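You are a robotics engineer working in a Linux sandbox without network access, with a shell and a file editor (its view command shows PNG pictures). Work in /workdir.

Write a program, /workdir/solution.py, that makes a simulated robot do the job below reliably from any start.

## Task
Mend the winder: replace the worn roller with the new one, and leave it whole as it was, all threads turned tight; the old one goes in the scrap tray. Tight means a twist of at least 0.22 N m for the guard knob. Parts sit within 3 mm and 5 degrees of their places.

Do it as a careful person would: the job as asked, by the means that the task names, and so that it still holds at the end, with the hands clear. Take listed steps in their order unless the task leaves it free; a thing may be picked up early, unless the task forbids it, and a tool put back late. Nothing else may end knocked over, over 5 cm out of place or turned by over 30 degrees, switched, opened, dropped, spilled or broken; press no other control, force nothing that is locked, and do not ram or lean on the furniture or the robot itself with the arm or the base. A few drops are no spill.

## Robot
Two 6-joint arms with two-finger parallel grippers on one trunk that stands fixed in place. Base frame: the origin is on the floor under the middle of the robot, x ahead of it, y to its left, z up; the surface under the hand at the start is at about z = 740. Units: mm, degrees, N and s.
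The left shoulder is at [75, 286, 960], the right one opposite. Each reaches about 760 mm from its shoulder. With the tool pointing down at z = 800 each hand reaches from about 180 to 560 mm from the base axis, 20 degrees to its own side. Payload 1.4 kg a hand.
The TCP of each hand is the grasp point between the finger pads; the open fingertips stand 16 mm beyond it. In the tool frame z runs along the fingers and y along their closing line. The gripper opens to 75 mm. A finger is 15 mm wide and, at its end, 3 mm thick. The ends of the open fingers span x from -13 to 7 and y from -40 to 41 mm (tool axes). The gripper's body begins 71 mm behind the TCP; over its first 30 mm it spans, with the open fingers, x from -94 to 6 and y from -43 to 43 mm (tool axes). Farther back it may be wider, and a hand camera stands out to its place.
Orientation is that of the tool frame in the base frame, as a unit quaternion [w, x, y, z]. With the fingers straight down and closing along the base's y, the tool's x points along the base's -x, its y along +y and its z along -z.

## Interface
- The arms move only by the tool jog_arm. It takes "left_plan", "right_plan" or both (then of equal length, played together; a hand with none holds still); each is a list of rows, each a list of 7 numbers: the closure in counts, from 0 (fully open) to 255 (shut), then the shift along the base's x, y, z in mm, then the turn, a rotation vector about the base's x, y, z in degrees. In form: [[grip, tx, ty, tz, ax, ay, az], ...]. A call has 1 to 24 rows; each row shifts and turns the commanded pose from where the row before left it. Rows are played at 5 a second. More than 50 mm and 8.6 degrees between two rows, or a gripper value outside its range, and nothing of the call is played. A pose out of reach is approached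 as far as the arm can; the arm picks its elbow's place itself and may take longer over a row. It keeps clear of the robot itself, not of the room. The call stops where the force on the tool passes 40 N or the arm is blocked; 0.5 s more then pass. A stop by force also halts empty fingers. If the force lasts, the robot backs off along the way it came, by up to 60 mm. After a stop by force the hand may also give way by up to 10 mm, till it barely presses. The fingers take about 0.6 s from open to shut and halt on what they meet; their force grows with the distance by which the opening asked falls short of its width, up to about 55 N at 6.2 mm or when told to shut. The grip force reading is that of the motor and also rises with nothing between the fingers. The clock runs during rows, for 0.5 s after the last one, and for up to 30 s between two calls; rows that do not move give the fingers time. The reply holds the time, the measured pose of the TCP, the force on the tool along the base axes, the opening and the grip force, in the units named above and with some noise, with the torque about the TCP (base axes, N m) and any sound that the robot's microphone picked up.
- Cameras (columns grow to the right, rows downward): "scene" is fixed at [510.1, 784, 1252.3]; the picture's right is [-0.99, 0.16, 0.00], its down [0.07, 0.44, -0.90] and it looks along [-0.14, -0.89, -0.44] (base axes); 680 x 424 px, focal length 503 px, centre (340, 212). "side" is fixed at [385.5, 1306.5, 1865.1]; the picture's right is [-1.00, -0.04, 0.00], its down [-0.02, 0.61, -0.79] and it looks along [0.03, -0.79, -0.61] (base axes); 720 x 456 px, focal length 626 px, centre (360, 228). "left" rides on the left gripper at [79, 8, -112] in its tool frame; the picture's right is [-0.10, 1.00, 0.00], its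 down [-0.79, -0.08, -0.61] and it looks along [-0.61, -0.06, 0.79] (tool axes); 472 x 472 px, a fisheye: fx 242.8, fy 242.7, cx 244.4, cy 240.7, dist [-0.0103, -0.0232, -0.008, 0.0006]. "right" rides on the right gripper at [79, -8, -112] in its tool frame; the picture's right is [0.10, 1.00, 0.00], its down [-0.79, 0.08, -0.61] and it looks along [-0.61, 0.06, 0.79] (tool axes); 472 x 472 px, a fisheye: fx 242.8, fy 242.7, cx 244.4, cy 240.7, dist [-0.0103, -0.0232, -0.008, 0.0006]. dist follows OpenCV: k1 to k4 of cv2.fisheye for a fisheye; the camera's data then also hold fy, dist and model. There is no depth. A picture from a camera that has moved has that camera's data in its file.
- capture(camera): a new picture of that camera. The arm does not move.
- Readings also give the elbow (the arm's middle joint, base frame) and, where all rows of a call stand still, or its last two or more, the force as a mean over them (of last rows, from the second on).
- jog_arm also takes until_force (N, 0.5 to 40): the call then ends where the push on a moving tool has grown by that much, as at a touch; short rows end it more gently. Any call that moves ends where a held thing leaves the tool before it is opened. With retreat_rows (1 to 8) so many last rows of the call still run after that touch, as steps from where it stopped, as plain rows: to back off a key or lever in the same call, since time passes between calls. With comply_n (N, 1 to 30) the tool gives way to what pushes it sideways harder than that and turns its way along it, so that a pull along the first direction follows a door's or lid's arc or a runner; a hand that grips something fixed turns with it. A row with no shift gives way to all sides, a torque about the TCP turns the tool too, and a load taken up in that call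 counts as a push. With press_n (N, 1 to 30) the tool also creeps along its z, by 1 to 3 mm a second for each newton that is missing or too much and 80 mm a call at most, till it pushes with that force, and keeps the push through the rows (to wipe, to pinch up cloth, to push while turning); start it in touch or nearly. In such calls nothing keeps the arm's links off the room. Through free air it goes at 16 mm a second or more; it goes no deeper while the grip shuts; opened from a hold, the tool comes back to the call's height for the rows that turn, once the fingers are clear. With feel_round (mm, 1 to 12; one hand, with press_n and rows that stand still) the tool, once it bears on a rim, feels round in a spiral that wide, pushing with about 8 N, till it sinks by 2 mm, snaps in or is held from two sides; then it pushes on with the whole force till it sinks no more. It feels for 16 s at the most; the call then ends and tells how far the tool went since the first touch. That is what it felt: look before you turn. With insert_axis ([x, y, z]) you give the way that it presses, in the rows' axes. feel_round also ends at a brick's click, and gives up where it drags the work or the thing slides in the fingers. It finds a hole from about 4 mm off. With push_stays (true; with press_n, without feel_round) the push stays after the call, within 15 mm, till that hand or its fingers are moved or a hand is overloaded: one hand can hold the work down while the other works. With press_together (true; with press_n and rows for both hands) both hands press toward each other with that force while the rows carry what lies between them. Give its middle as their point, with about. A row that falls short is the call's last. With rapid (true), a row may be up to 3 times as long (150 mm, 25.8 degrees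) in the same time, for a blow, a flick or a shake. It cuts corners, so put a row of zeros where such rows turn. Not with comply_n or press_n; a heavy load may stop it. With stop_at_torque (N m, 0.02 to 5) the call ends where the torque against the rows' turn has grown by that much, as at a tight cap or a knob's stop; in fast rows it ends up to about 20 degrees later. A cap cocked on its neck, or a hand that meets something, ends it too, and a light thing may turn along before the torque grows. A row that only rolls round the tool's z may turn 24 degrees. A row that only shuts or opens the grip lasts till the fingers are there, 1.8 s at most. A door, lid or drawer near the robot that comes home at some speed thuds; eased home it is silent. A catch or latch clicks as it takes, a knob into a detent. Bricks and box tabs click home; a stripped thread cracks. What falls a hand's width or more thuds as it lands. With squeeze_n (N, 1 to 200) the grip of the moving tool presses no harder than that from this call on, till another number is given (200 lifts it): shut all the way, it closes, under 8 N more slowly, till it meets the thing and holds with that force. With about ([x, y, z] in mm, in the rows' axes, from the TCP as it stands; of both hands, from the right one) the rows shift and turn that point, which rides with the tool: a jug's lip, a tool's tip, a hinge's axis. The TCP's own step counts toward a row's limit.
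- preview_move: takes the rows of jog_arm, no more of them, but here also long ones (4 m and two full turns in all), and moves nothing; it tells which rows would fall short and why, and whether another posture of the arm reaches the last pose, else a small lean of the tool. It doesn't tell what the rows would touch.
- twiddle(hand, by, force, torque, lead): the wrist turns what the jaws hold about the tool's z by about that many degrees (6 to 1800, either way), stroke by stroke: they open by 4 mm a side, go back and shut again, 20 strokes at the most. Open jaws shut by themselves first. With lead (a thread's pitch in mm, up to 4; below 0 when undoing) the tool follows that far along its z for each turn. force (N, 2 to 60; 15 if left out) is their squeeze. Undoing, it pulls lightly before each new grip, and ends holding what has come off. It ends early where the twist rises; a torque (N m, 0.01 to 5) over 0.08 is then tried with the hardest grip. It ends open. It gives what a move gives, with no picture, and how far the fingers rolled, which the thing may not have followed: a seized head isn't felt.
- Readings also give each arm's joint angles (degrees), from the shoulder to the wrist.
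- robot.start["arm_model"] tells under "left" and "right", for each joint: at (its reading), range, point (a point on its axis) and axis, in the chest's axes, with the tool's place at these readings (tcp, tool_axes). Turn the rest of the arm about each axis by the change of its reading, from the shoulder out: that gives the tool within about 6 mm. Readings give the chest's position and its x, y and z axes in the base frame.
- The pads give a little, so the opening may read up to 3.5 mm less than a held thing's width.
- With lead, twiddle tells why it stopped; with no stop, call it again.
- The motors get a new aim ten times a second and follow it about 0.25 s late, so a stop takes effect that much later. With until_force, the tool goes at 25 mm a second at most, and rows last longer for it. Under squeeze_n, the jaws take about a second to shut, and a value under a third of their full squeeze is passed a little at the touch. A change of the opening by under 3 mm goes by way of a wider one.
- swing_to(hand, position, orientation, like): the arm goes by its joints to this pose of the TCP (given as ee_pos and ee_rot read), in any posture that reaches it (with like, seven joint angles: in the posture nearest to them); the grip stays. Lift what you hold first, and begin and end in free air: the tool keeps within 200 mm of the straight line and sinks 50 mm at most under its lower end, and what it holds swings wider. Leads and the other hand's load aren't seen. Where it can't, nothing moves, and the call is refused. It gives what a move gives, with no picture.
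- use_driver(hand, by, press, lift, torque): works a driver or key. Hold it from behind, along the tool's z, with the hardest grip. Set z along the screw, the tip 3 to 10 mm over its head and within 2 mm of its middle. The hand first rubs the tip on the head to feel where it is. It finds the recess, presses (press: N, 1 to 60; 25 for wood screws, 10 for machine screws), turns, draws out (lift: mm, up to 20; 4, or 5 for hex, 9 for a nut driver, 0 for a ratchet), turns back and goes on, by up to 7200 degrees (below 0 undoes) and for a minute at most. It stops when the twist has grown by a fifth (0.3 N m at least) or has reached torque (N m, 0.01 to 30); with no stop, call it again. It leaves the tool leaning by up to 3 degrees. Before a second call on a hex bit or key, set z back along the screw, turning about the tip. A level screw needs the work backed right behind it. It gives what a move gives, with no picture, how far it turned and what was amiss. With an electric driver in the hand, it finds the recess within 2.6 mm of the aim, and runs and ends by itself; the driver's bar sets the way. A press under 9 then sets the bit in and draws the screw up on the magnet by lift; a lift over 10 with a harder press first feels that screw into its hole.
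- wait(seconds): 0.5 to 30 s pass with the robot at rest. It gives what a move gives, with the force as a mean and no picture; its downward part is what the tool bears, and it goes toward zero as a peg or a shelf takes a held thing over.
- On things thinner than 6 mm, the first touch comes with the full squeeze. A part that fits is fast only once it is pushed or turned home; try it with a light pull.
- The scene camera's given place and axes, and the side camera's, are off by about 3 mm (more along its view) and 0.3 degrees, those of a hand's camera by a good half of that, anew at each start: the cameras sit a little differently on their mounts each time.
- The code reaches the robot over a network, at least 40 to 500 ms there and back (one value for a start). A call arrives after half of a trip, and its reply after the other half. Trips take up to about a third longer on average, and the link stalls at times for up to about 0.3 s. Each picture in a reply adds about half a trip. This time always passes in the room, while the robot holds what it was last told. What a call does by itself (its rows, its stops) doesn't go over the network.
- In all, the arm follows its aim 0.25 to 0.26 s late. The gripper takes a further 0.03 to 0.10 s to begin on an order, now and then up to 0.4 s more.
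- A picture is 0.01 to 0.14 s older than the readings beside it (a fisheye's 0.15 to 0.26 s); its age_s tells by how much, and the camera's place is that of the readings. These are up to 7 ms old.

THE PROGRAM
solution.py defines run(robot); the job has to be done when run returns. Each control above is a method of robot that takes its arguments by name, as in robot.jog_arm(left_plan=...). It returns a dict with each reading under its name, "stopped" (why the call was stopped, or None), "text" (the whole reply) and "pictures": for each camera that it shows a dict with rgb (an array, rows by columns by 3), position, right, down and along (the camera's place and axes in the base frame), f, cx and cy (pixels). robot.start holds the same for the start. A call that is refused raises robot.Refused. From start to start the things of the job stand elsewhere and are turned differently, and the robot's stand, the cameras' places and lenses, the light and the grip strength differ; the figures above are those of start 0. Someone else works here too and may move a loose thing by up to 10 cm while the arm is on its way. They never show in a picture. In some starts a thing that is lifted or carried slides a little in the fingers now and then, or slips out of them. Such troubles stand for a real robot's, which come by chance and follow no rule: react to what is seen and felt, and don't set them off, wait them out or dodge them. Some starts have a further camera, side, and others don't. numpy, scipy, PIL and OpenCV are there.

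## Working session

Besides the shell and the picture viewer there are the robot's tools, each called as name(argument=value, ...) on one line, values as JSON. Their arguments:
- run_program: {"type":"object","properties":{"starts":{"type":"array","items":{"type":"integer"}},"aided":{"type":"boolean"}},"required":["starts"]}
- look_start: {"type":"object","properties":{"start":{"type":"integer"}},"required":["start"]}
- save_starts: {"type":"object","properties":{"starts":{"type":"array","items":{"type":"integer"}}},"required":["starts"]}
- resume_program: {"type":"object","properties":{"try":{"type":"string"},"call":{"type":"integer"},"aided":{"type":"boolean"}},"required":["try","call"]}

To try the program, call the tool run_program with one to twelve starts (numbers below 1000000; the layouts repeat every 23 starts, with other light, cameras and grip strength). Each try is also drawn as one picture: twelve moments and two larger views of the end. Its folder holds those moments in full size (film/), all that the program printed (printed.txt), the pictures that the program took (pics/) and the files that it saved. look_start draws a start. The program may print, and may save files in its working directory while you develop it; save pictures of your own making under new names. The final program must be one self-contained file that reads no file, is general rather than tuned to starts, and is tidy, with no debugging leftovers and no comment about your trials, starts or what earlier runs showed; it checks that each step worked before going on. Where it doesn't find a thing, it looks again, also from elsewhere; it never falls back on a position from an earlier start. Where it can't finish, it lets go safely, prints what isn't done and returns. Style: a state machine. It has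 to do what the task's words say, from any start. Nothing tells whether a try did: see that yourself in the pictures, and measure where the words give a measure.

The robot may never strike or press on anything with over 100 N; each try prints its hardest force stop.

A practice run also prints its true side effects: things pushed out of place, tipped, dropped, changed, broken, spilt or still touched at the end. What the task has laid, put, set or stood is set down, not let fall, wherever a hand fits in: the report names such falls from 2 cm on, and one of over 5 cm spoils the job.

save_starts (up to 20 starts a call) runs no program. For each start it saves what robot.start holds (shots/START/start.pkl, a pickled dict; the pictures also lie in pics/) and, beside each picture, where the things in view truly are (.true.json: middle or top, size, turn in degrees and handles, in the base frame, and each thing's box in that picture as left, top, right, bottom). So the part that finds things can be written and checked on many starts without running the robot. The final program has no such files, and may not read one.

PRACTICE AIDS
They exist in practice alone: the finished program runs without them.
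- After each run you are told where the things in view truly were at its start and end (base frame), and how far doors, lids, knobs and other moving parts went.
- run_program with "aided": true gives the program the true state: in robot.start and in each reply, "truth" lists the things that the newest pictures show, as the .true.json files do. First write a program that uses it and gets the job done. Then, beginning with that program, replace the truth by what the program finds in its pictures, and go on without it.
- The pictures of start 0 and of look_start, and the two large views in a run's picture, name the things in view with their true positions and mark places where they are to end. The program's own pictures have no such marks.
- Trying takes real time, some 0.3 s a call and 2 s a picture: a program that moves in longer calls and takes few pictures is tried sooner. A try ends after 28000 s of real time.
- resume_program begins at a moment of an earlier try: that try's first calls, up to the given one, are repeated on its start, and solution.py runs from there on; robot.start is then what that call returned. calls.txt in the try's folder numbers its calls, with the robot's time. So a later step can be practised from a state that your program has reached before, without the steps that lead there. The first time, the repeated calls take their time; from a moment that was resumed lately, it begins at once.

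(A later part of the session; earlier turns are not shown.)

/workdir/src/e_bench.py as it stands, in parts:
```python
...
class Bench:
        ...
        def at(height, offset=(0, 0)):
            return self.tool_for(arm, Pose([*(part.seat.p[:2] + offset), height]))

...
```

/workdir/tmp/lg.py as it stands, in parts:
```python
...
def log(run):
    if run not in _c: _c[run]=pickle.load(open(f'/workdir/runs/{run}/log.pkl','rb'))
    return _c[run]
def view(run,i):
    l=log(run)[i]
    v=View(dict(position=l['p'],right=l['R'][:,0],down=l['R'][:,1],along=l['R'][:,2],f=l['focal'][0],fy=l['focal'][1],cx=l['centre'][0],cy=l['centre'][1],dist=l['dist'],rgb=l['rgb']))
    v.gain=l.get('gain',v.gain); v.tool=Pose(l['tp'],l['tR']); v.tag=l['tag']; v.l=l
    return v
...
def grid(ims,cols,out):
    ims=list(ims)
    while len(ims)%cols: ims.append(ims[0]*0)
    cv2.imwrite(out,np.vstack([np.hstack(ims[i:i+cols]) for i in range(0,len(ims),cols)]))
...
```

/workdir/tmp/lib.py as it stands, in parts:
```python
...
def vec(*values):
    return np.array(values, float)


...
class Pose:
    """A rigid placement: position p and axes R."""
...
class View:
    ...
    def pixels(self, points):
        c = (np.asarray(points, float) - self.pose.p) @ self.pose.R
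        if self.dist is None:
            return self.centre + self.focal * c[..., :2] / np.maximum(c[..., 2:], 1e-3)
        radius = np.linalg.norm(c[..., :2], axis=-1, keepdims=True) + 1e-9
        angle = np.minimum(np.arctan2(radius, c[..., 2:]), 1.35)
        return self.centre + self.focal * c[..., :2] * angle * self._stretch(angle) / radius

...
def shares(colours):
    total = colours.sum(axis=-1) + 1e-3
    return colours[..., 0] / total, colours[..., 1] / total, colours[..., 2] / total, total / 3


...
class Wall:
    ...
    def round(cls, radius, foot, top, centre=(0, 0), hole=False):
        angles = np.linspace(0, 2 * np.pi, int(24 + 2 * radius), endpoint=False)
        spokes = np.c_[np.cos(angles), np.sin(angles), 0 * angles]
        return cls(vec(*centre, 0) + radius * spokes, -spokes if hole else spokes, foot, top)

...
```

View /workdir/tmp/a.png

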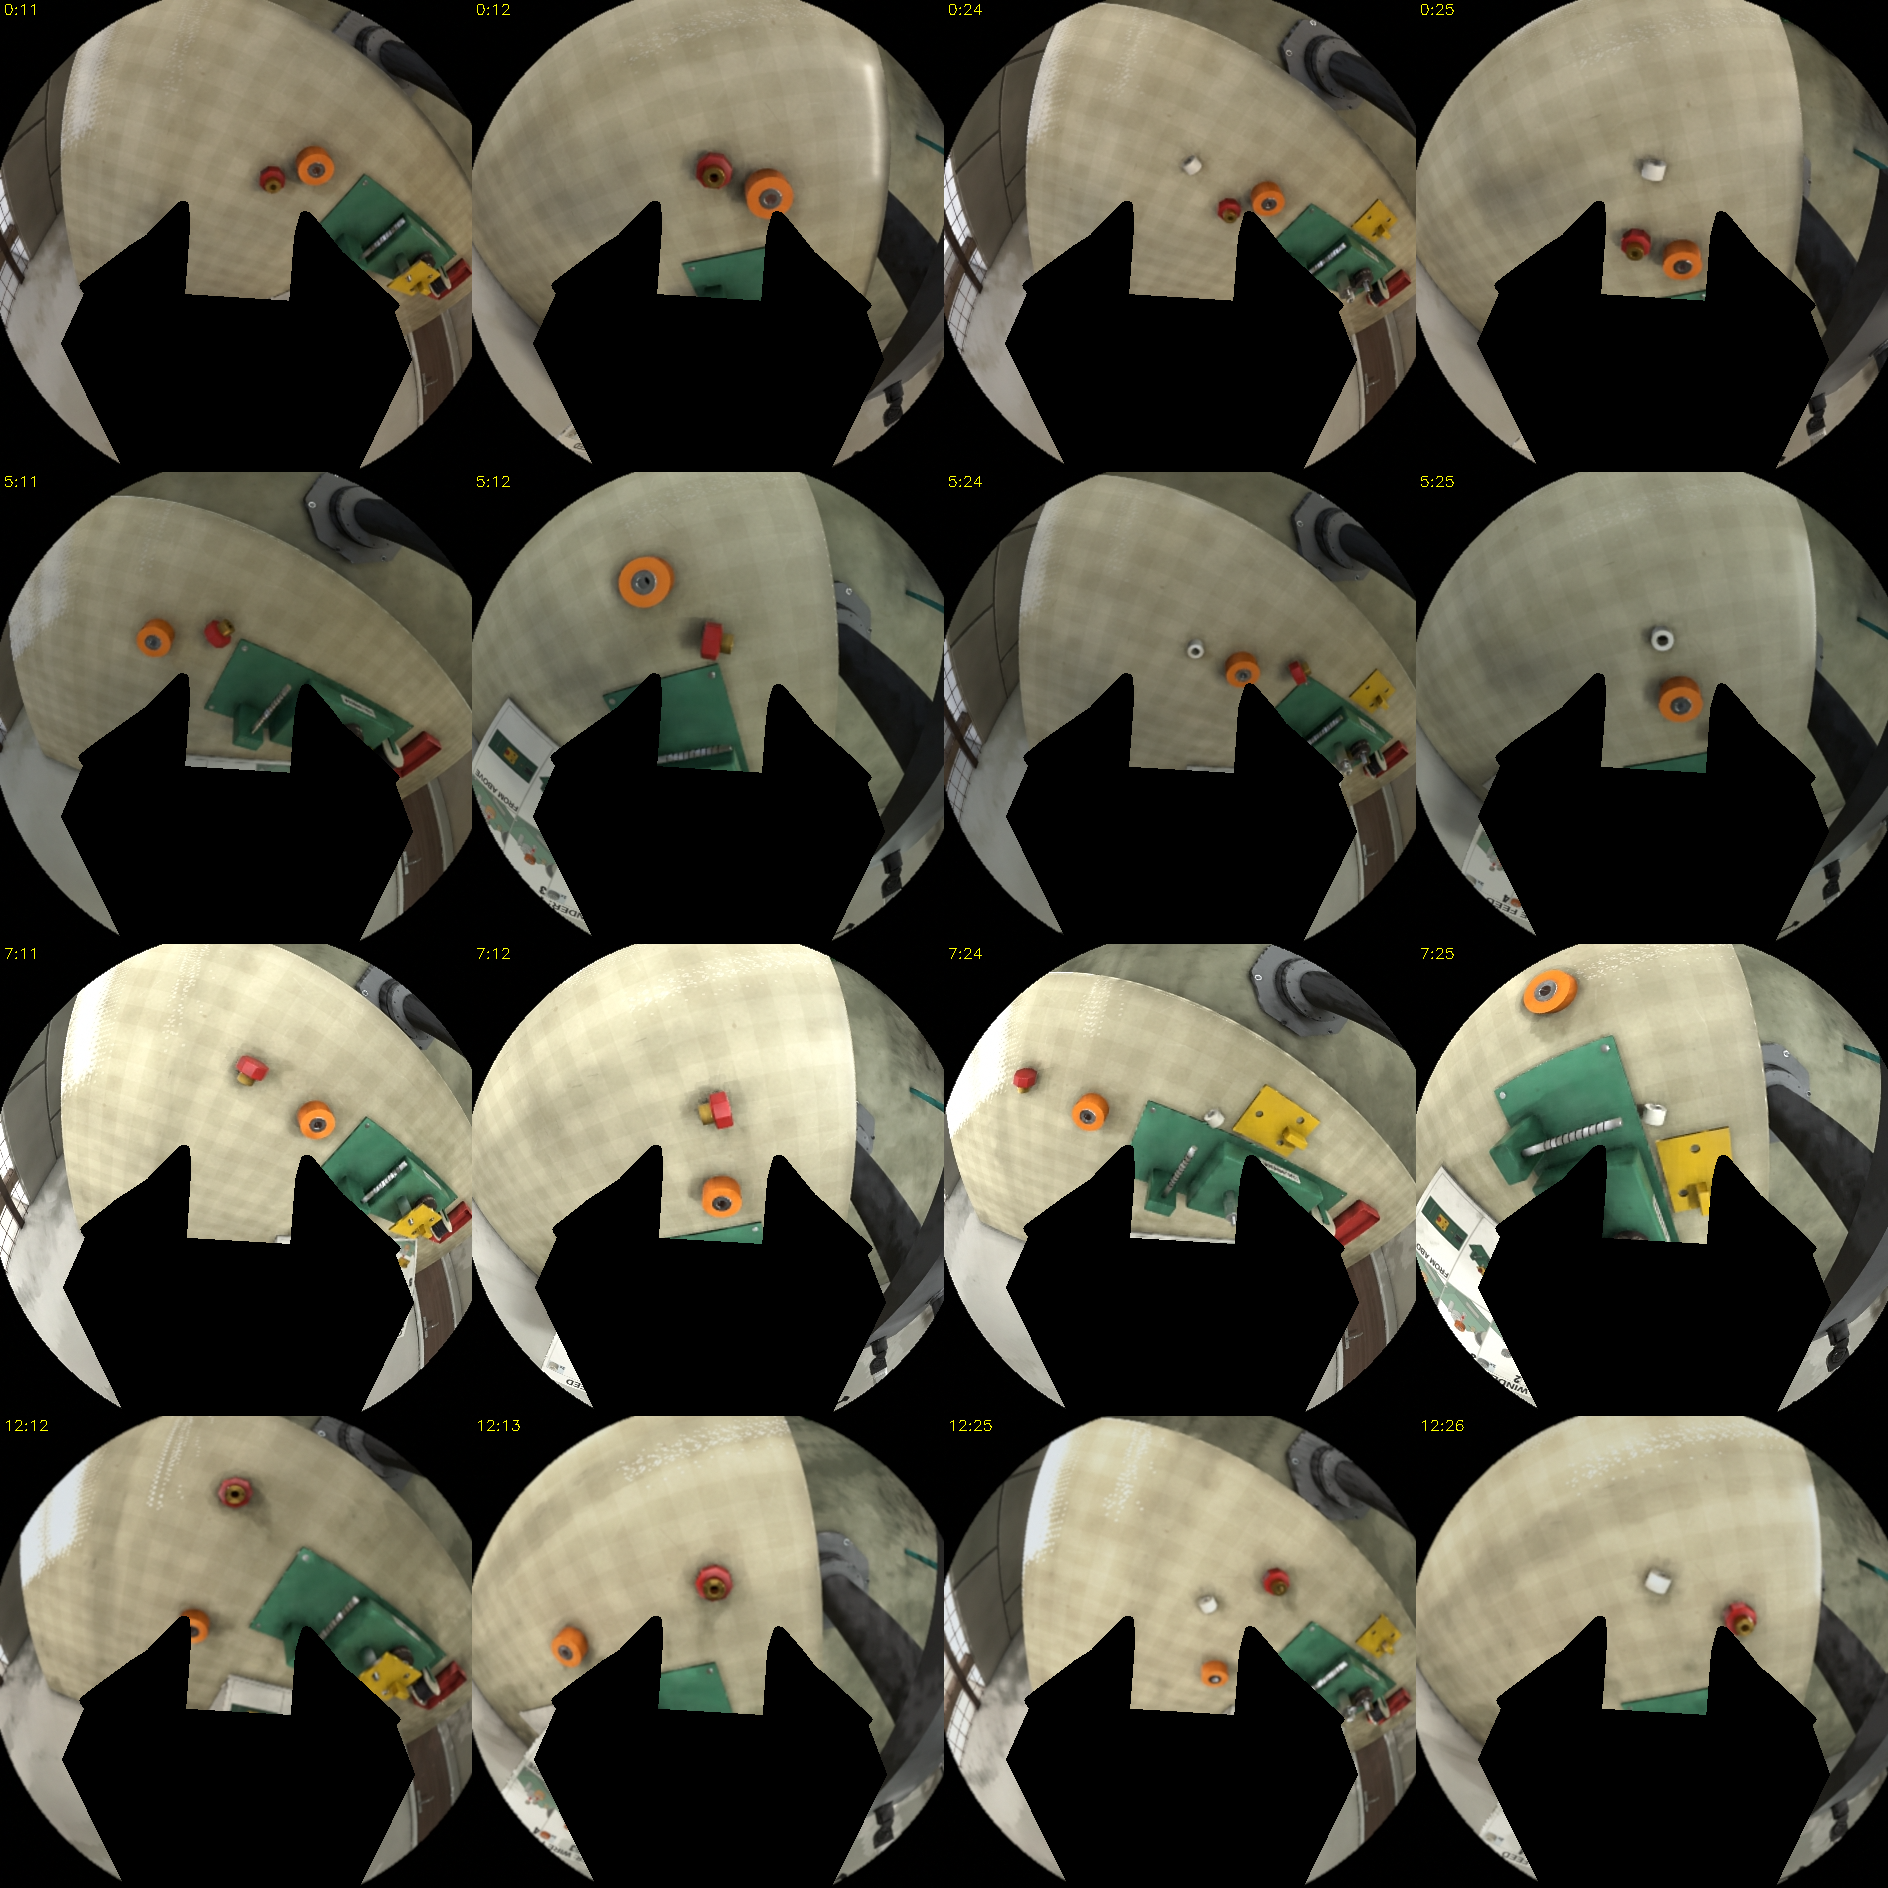

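```bash
cd /workdir && cat src/[a-x]_*.py > tmp/lib.py && cd tmp && python3 - <<'E'
from lg import *
import glob
L=log('023_start0'); print([t for t in L[25]['truth']])
ims=[]
for s in (0,5,7,9,10,12,13,15):
    run=f'023_start{s}'; L=log(run)
    o=np.r_[[np.array(t.get('centre',t.get('top')))[:2]-(0,290) for l in L for t in l['truth'] if t['name']=='scrap tray'][0],740]
    for name,tag in (('spacer collar','drop spacer'),('guard knob','drop guard knob')):
      idx=[i for i,l in enumerate(L) if l['tag'].startswith(tag)]
      for i in idx[:3]:
        T=sorted([t for t in L[i]['truth'] if t['name']==name],key=lambda t:t['centre'][2])
        v=view(run,i)
        if not T: ims.append(np.zeros((160,160,3),np.uint8)); continue
        u=v.pixels(np.array(T[0]['centre'])-o).round().astype(int).clip(40,431)
        ims.append(cv2.resize(np.clip(v.rgb[u[1]-40:u[1]+40,u[0]-40:u[0]+40,::-1]*v.gain[::-1],0,255).astype(np.uint8),None,fx=2,fy=2,interpolation=cv2.INTER_CUBIC))
grid(ims,6,'a.png')
E
```

```text
[{'name': 'roller', 'centre': [389.0, -334.0, 752.0], 'size': [44.0, 44.0, 24.0], 'yaw': -133.0, 'tilt': 0, 'foot_top_z': [740.0, 764.0]}, {'name': 'idler wheel', 'centre': [458.0, -50.0, 795.0], 'size': [44.0, 44.0, 24.0], 'yaw': -90.0, 'tilt': 0, 'foot_top_z': [783.0, 807.0]}, {'name': 'spacer collar', 'centre': [392.0, -447.0, 749.0], 'size': [20.0, 20.0, 14.0], 'yaw': -27.0, 'tilt': 90, 'foot_top_z': [736.0, 762.0]}, {'name': 'roller guard', 'centre': [321.0, -98.0, 752.0], 'size': [100.0, 76.0, 24.0], 'yaw': -88.0, 'tilt': 0, 'foot_top_z': [740.0, 764.0]}, {'name': 'guard knob', 'centre': [434.0, -368.0, 753.0], 'size': [34.0, 34.0, 26.0], 'yaw': -46.0, 'tilt': 180, 'foot_top_z': [740.0, 766.0]}, {'name': 'worn roller', 'centre': [413.0, -50.0, 795.0], 'size': [44.0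, 44.0, 24.0], 'yaw': -90.0, 'tilt': 0, 'foot_top_z': [783.0, 807.0]}, {'name': 'scrap tray', 'top': [435.0, 240.0, 744.0], 'size': [140.0, 100.0], 'yaw': 0.0}, {'name': 'scrap tray', 'centre': [435.0, 240.0, 754.0], 'size': [150.0, 110.0, 28.0], 'yaw': 0.0, 'tilt': 0, 'foot_top_z': [740.0, 768.0]}]
```

View /workdir/tmp/a.png

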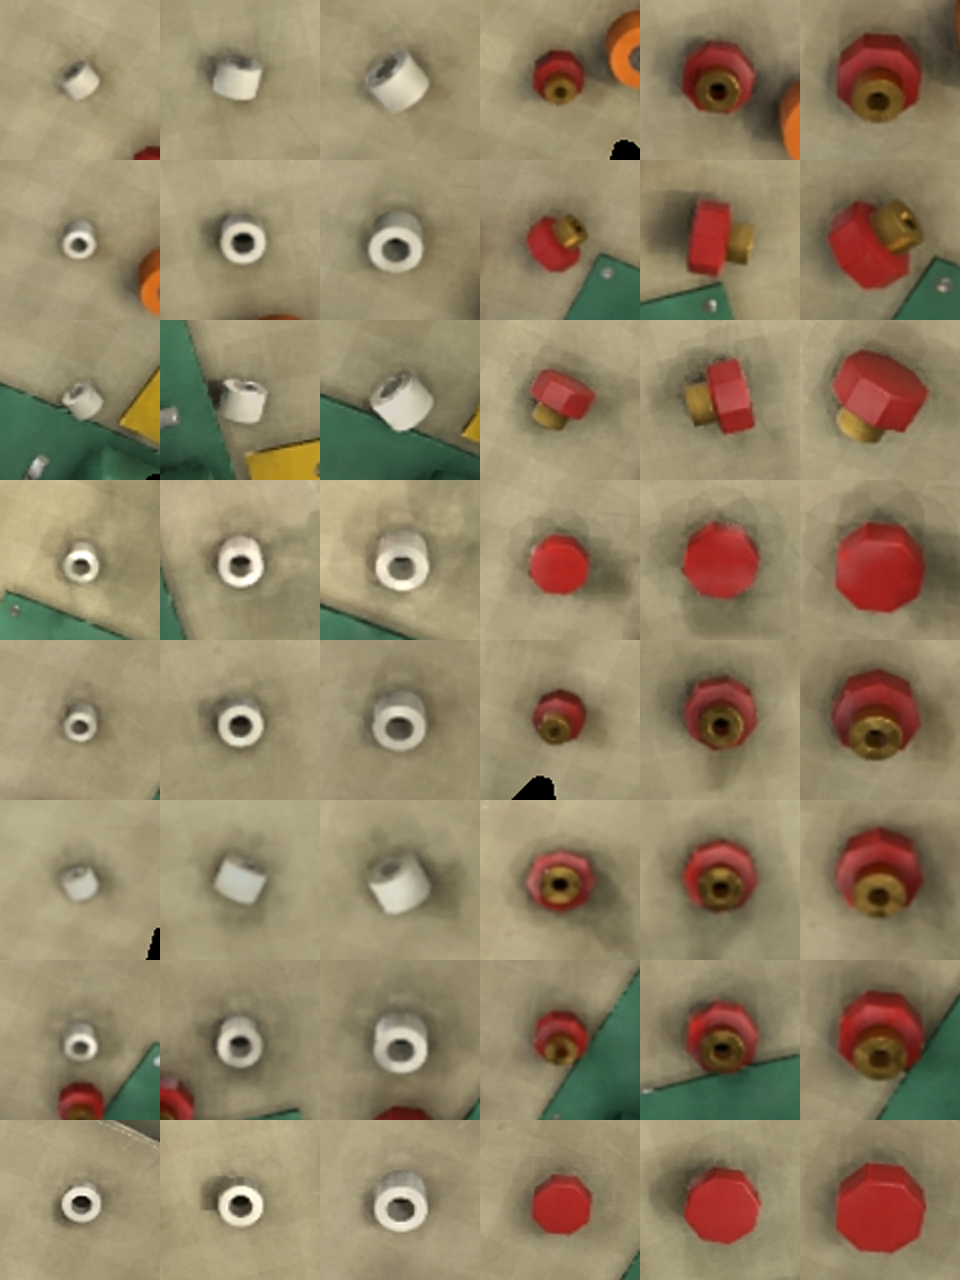

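```bash
cd /workdir/tmp && cat > c1.py <<'E'
from lg import *
ims=[]
def crop(v,c):
    u=v.pixels(c).round().astype(int).clip(40,431)
    col=(v.rgb*v.gain)[u[1]-40:u[1]+40,u[0]-40:u[0]+40]
    r,g,b,l=shares(cv2.GaussianBlur(col,(0,0),0.8))
    y=(r+g)/2-b
    m=cv2.applyColorMap(np.clip((y+0.0)/0.128*255,0,255).astype(np.uint8),cv2.COLORMAP_JET)
    return cv2.resize(np.vstack([np.clip(col[...,::-1],0,255).astype(np.uint8),m]),None,fx=1.5,fy=1.5,interpolation=cv2.INTER_NEAREST)
for s in (0,5,7,9,10,12,13,15):
    run=f'023_start{s}'; L=log(run)
    o=np.r_[[np.array(t.get('centre',t.get('top')))[:2]-(0,290) for l in L for t in l['truth'] if t['name']=='scrap tray'][0],740]
    idx=[i for i,l in enumerate(L) if l['tag'].startswith('drop spacer')]
    for i in idx[:3]:
        T=sorted([t for t in L[i]['truth'] if t['name']=='spacer collar'],key=lambda t:t['centre'][2])
        ims.append(crop(view(run,i),np.array(T[0]['centre'])-o))
    idx=[i for i,l in enumerate(L) if l['part']=='collar']
    for i in idx[:2]:
        l=L[i]; ims.append(crop(view(run,i),(Pose(l['tp'],l['tR'])*Pose(*l['held'])).at([0,0,7])))
    idx=[i for i,l in enumerate(L) if l['tag'].startswith('take_off_collar')]
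    ims.append(crop(view(run,idx[1]),vec(-22.5,0,74)))
grid(ims,12,'a.png')
E
python3 c1.py
```

```text
(no output)
```

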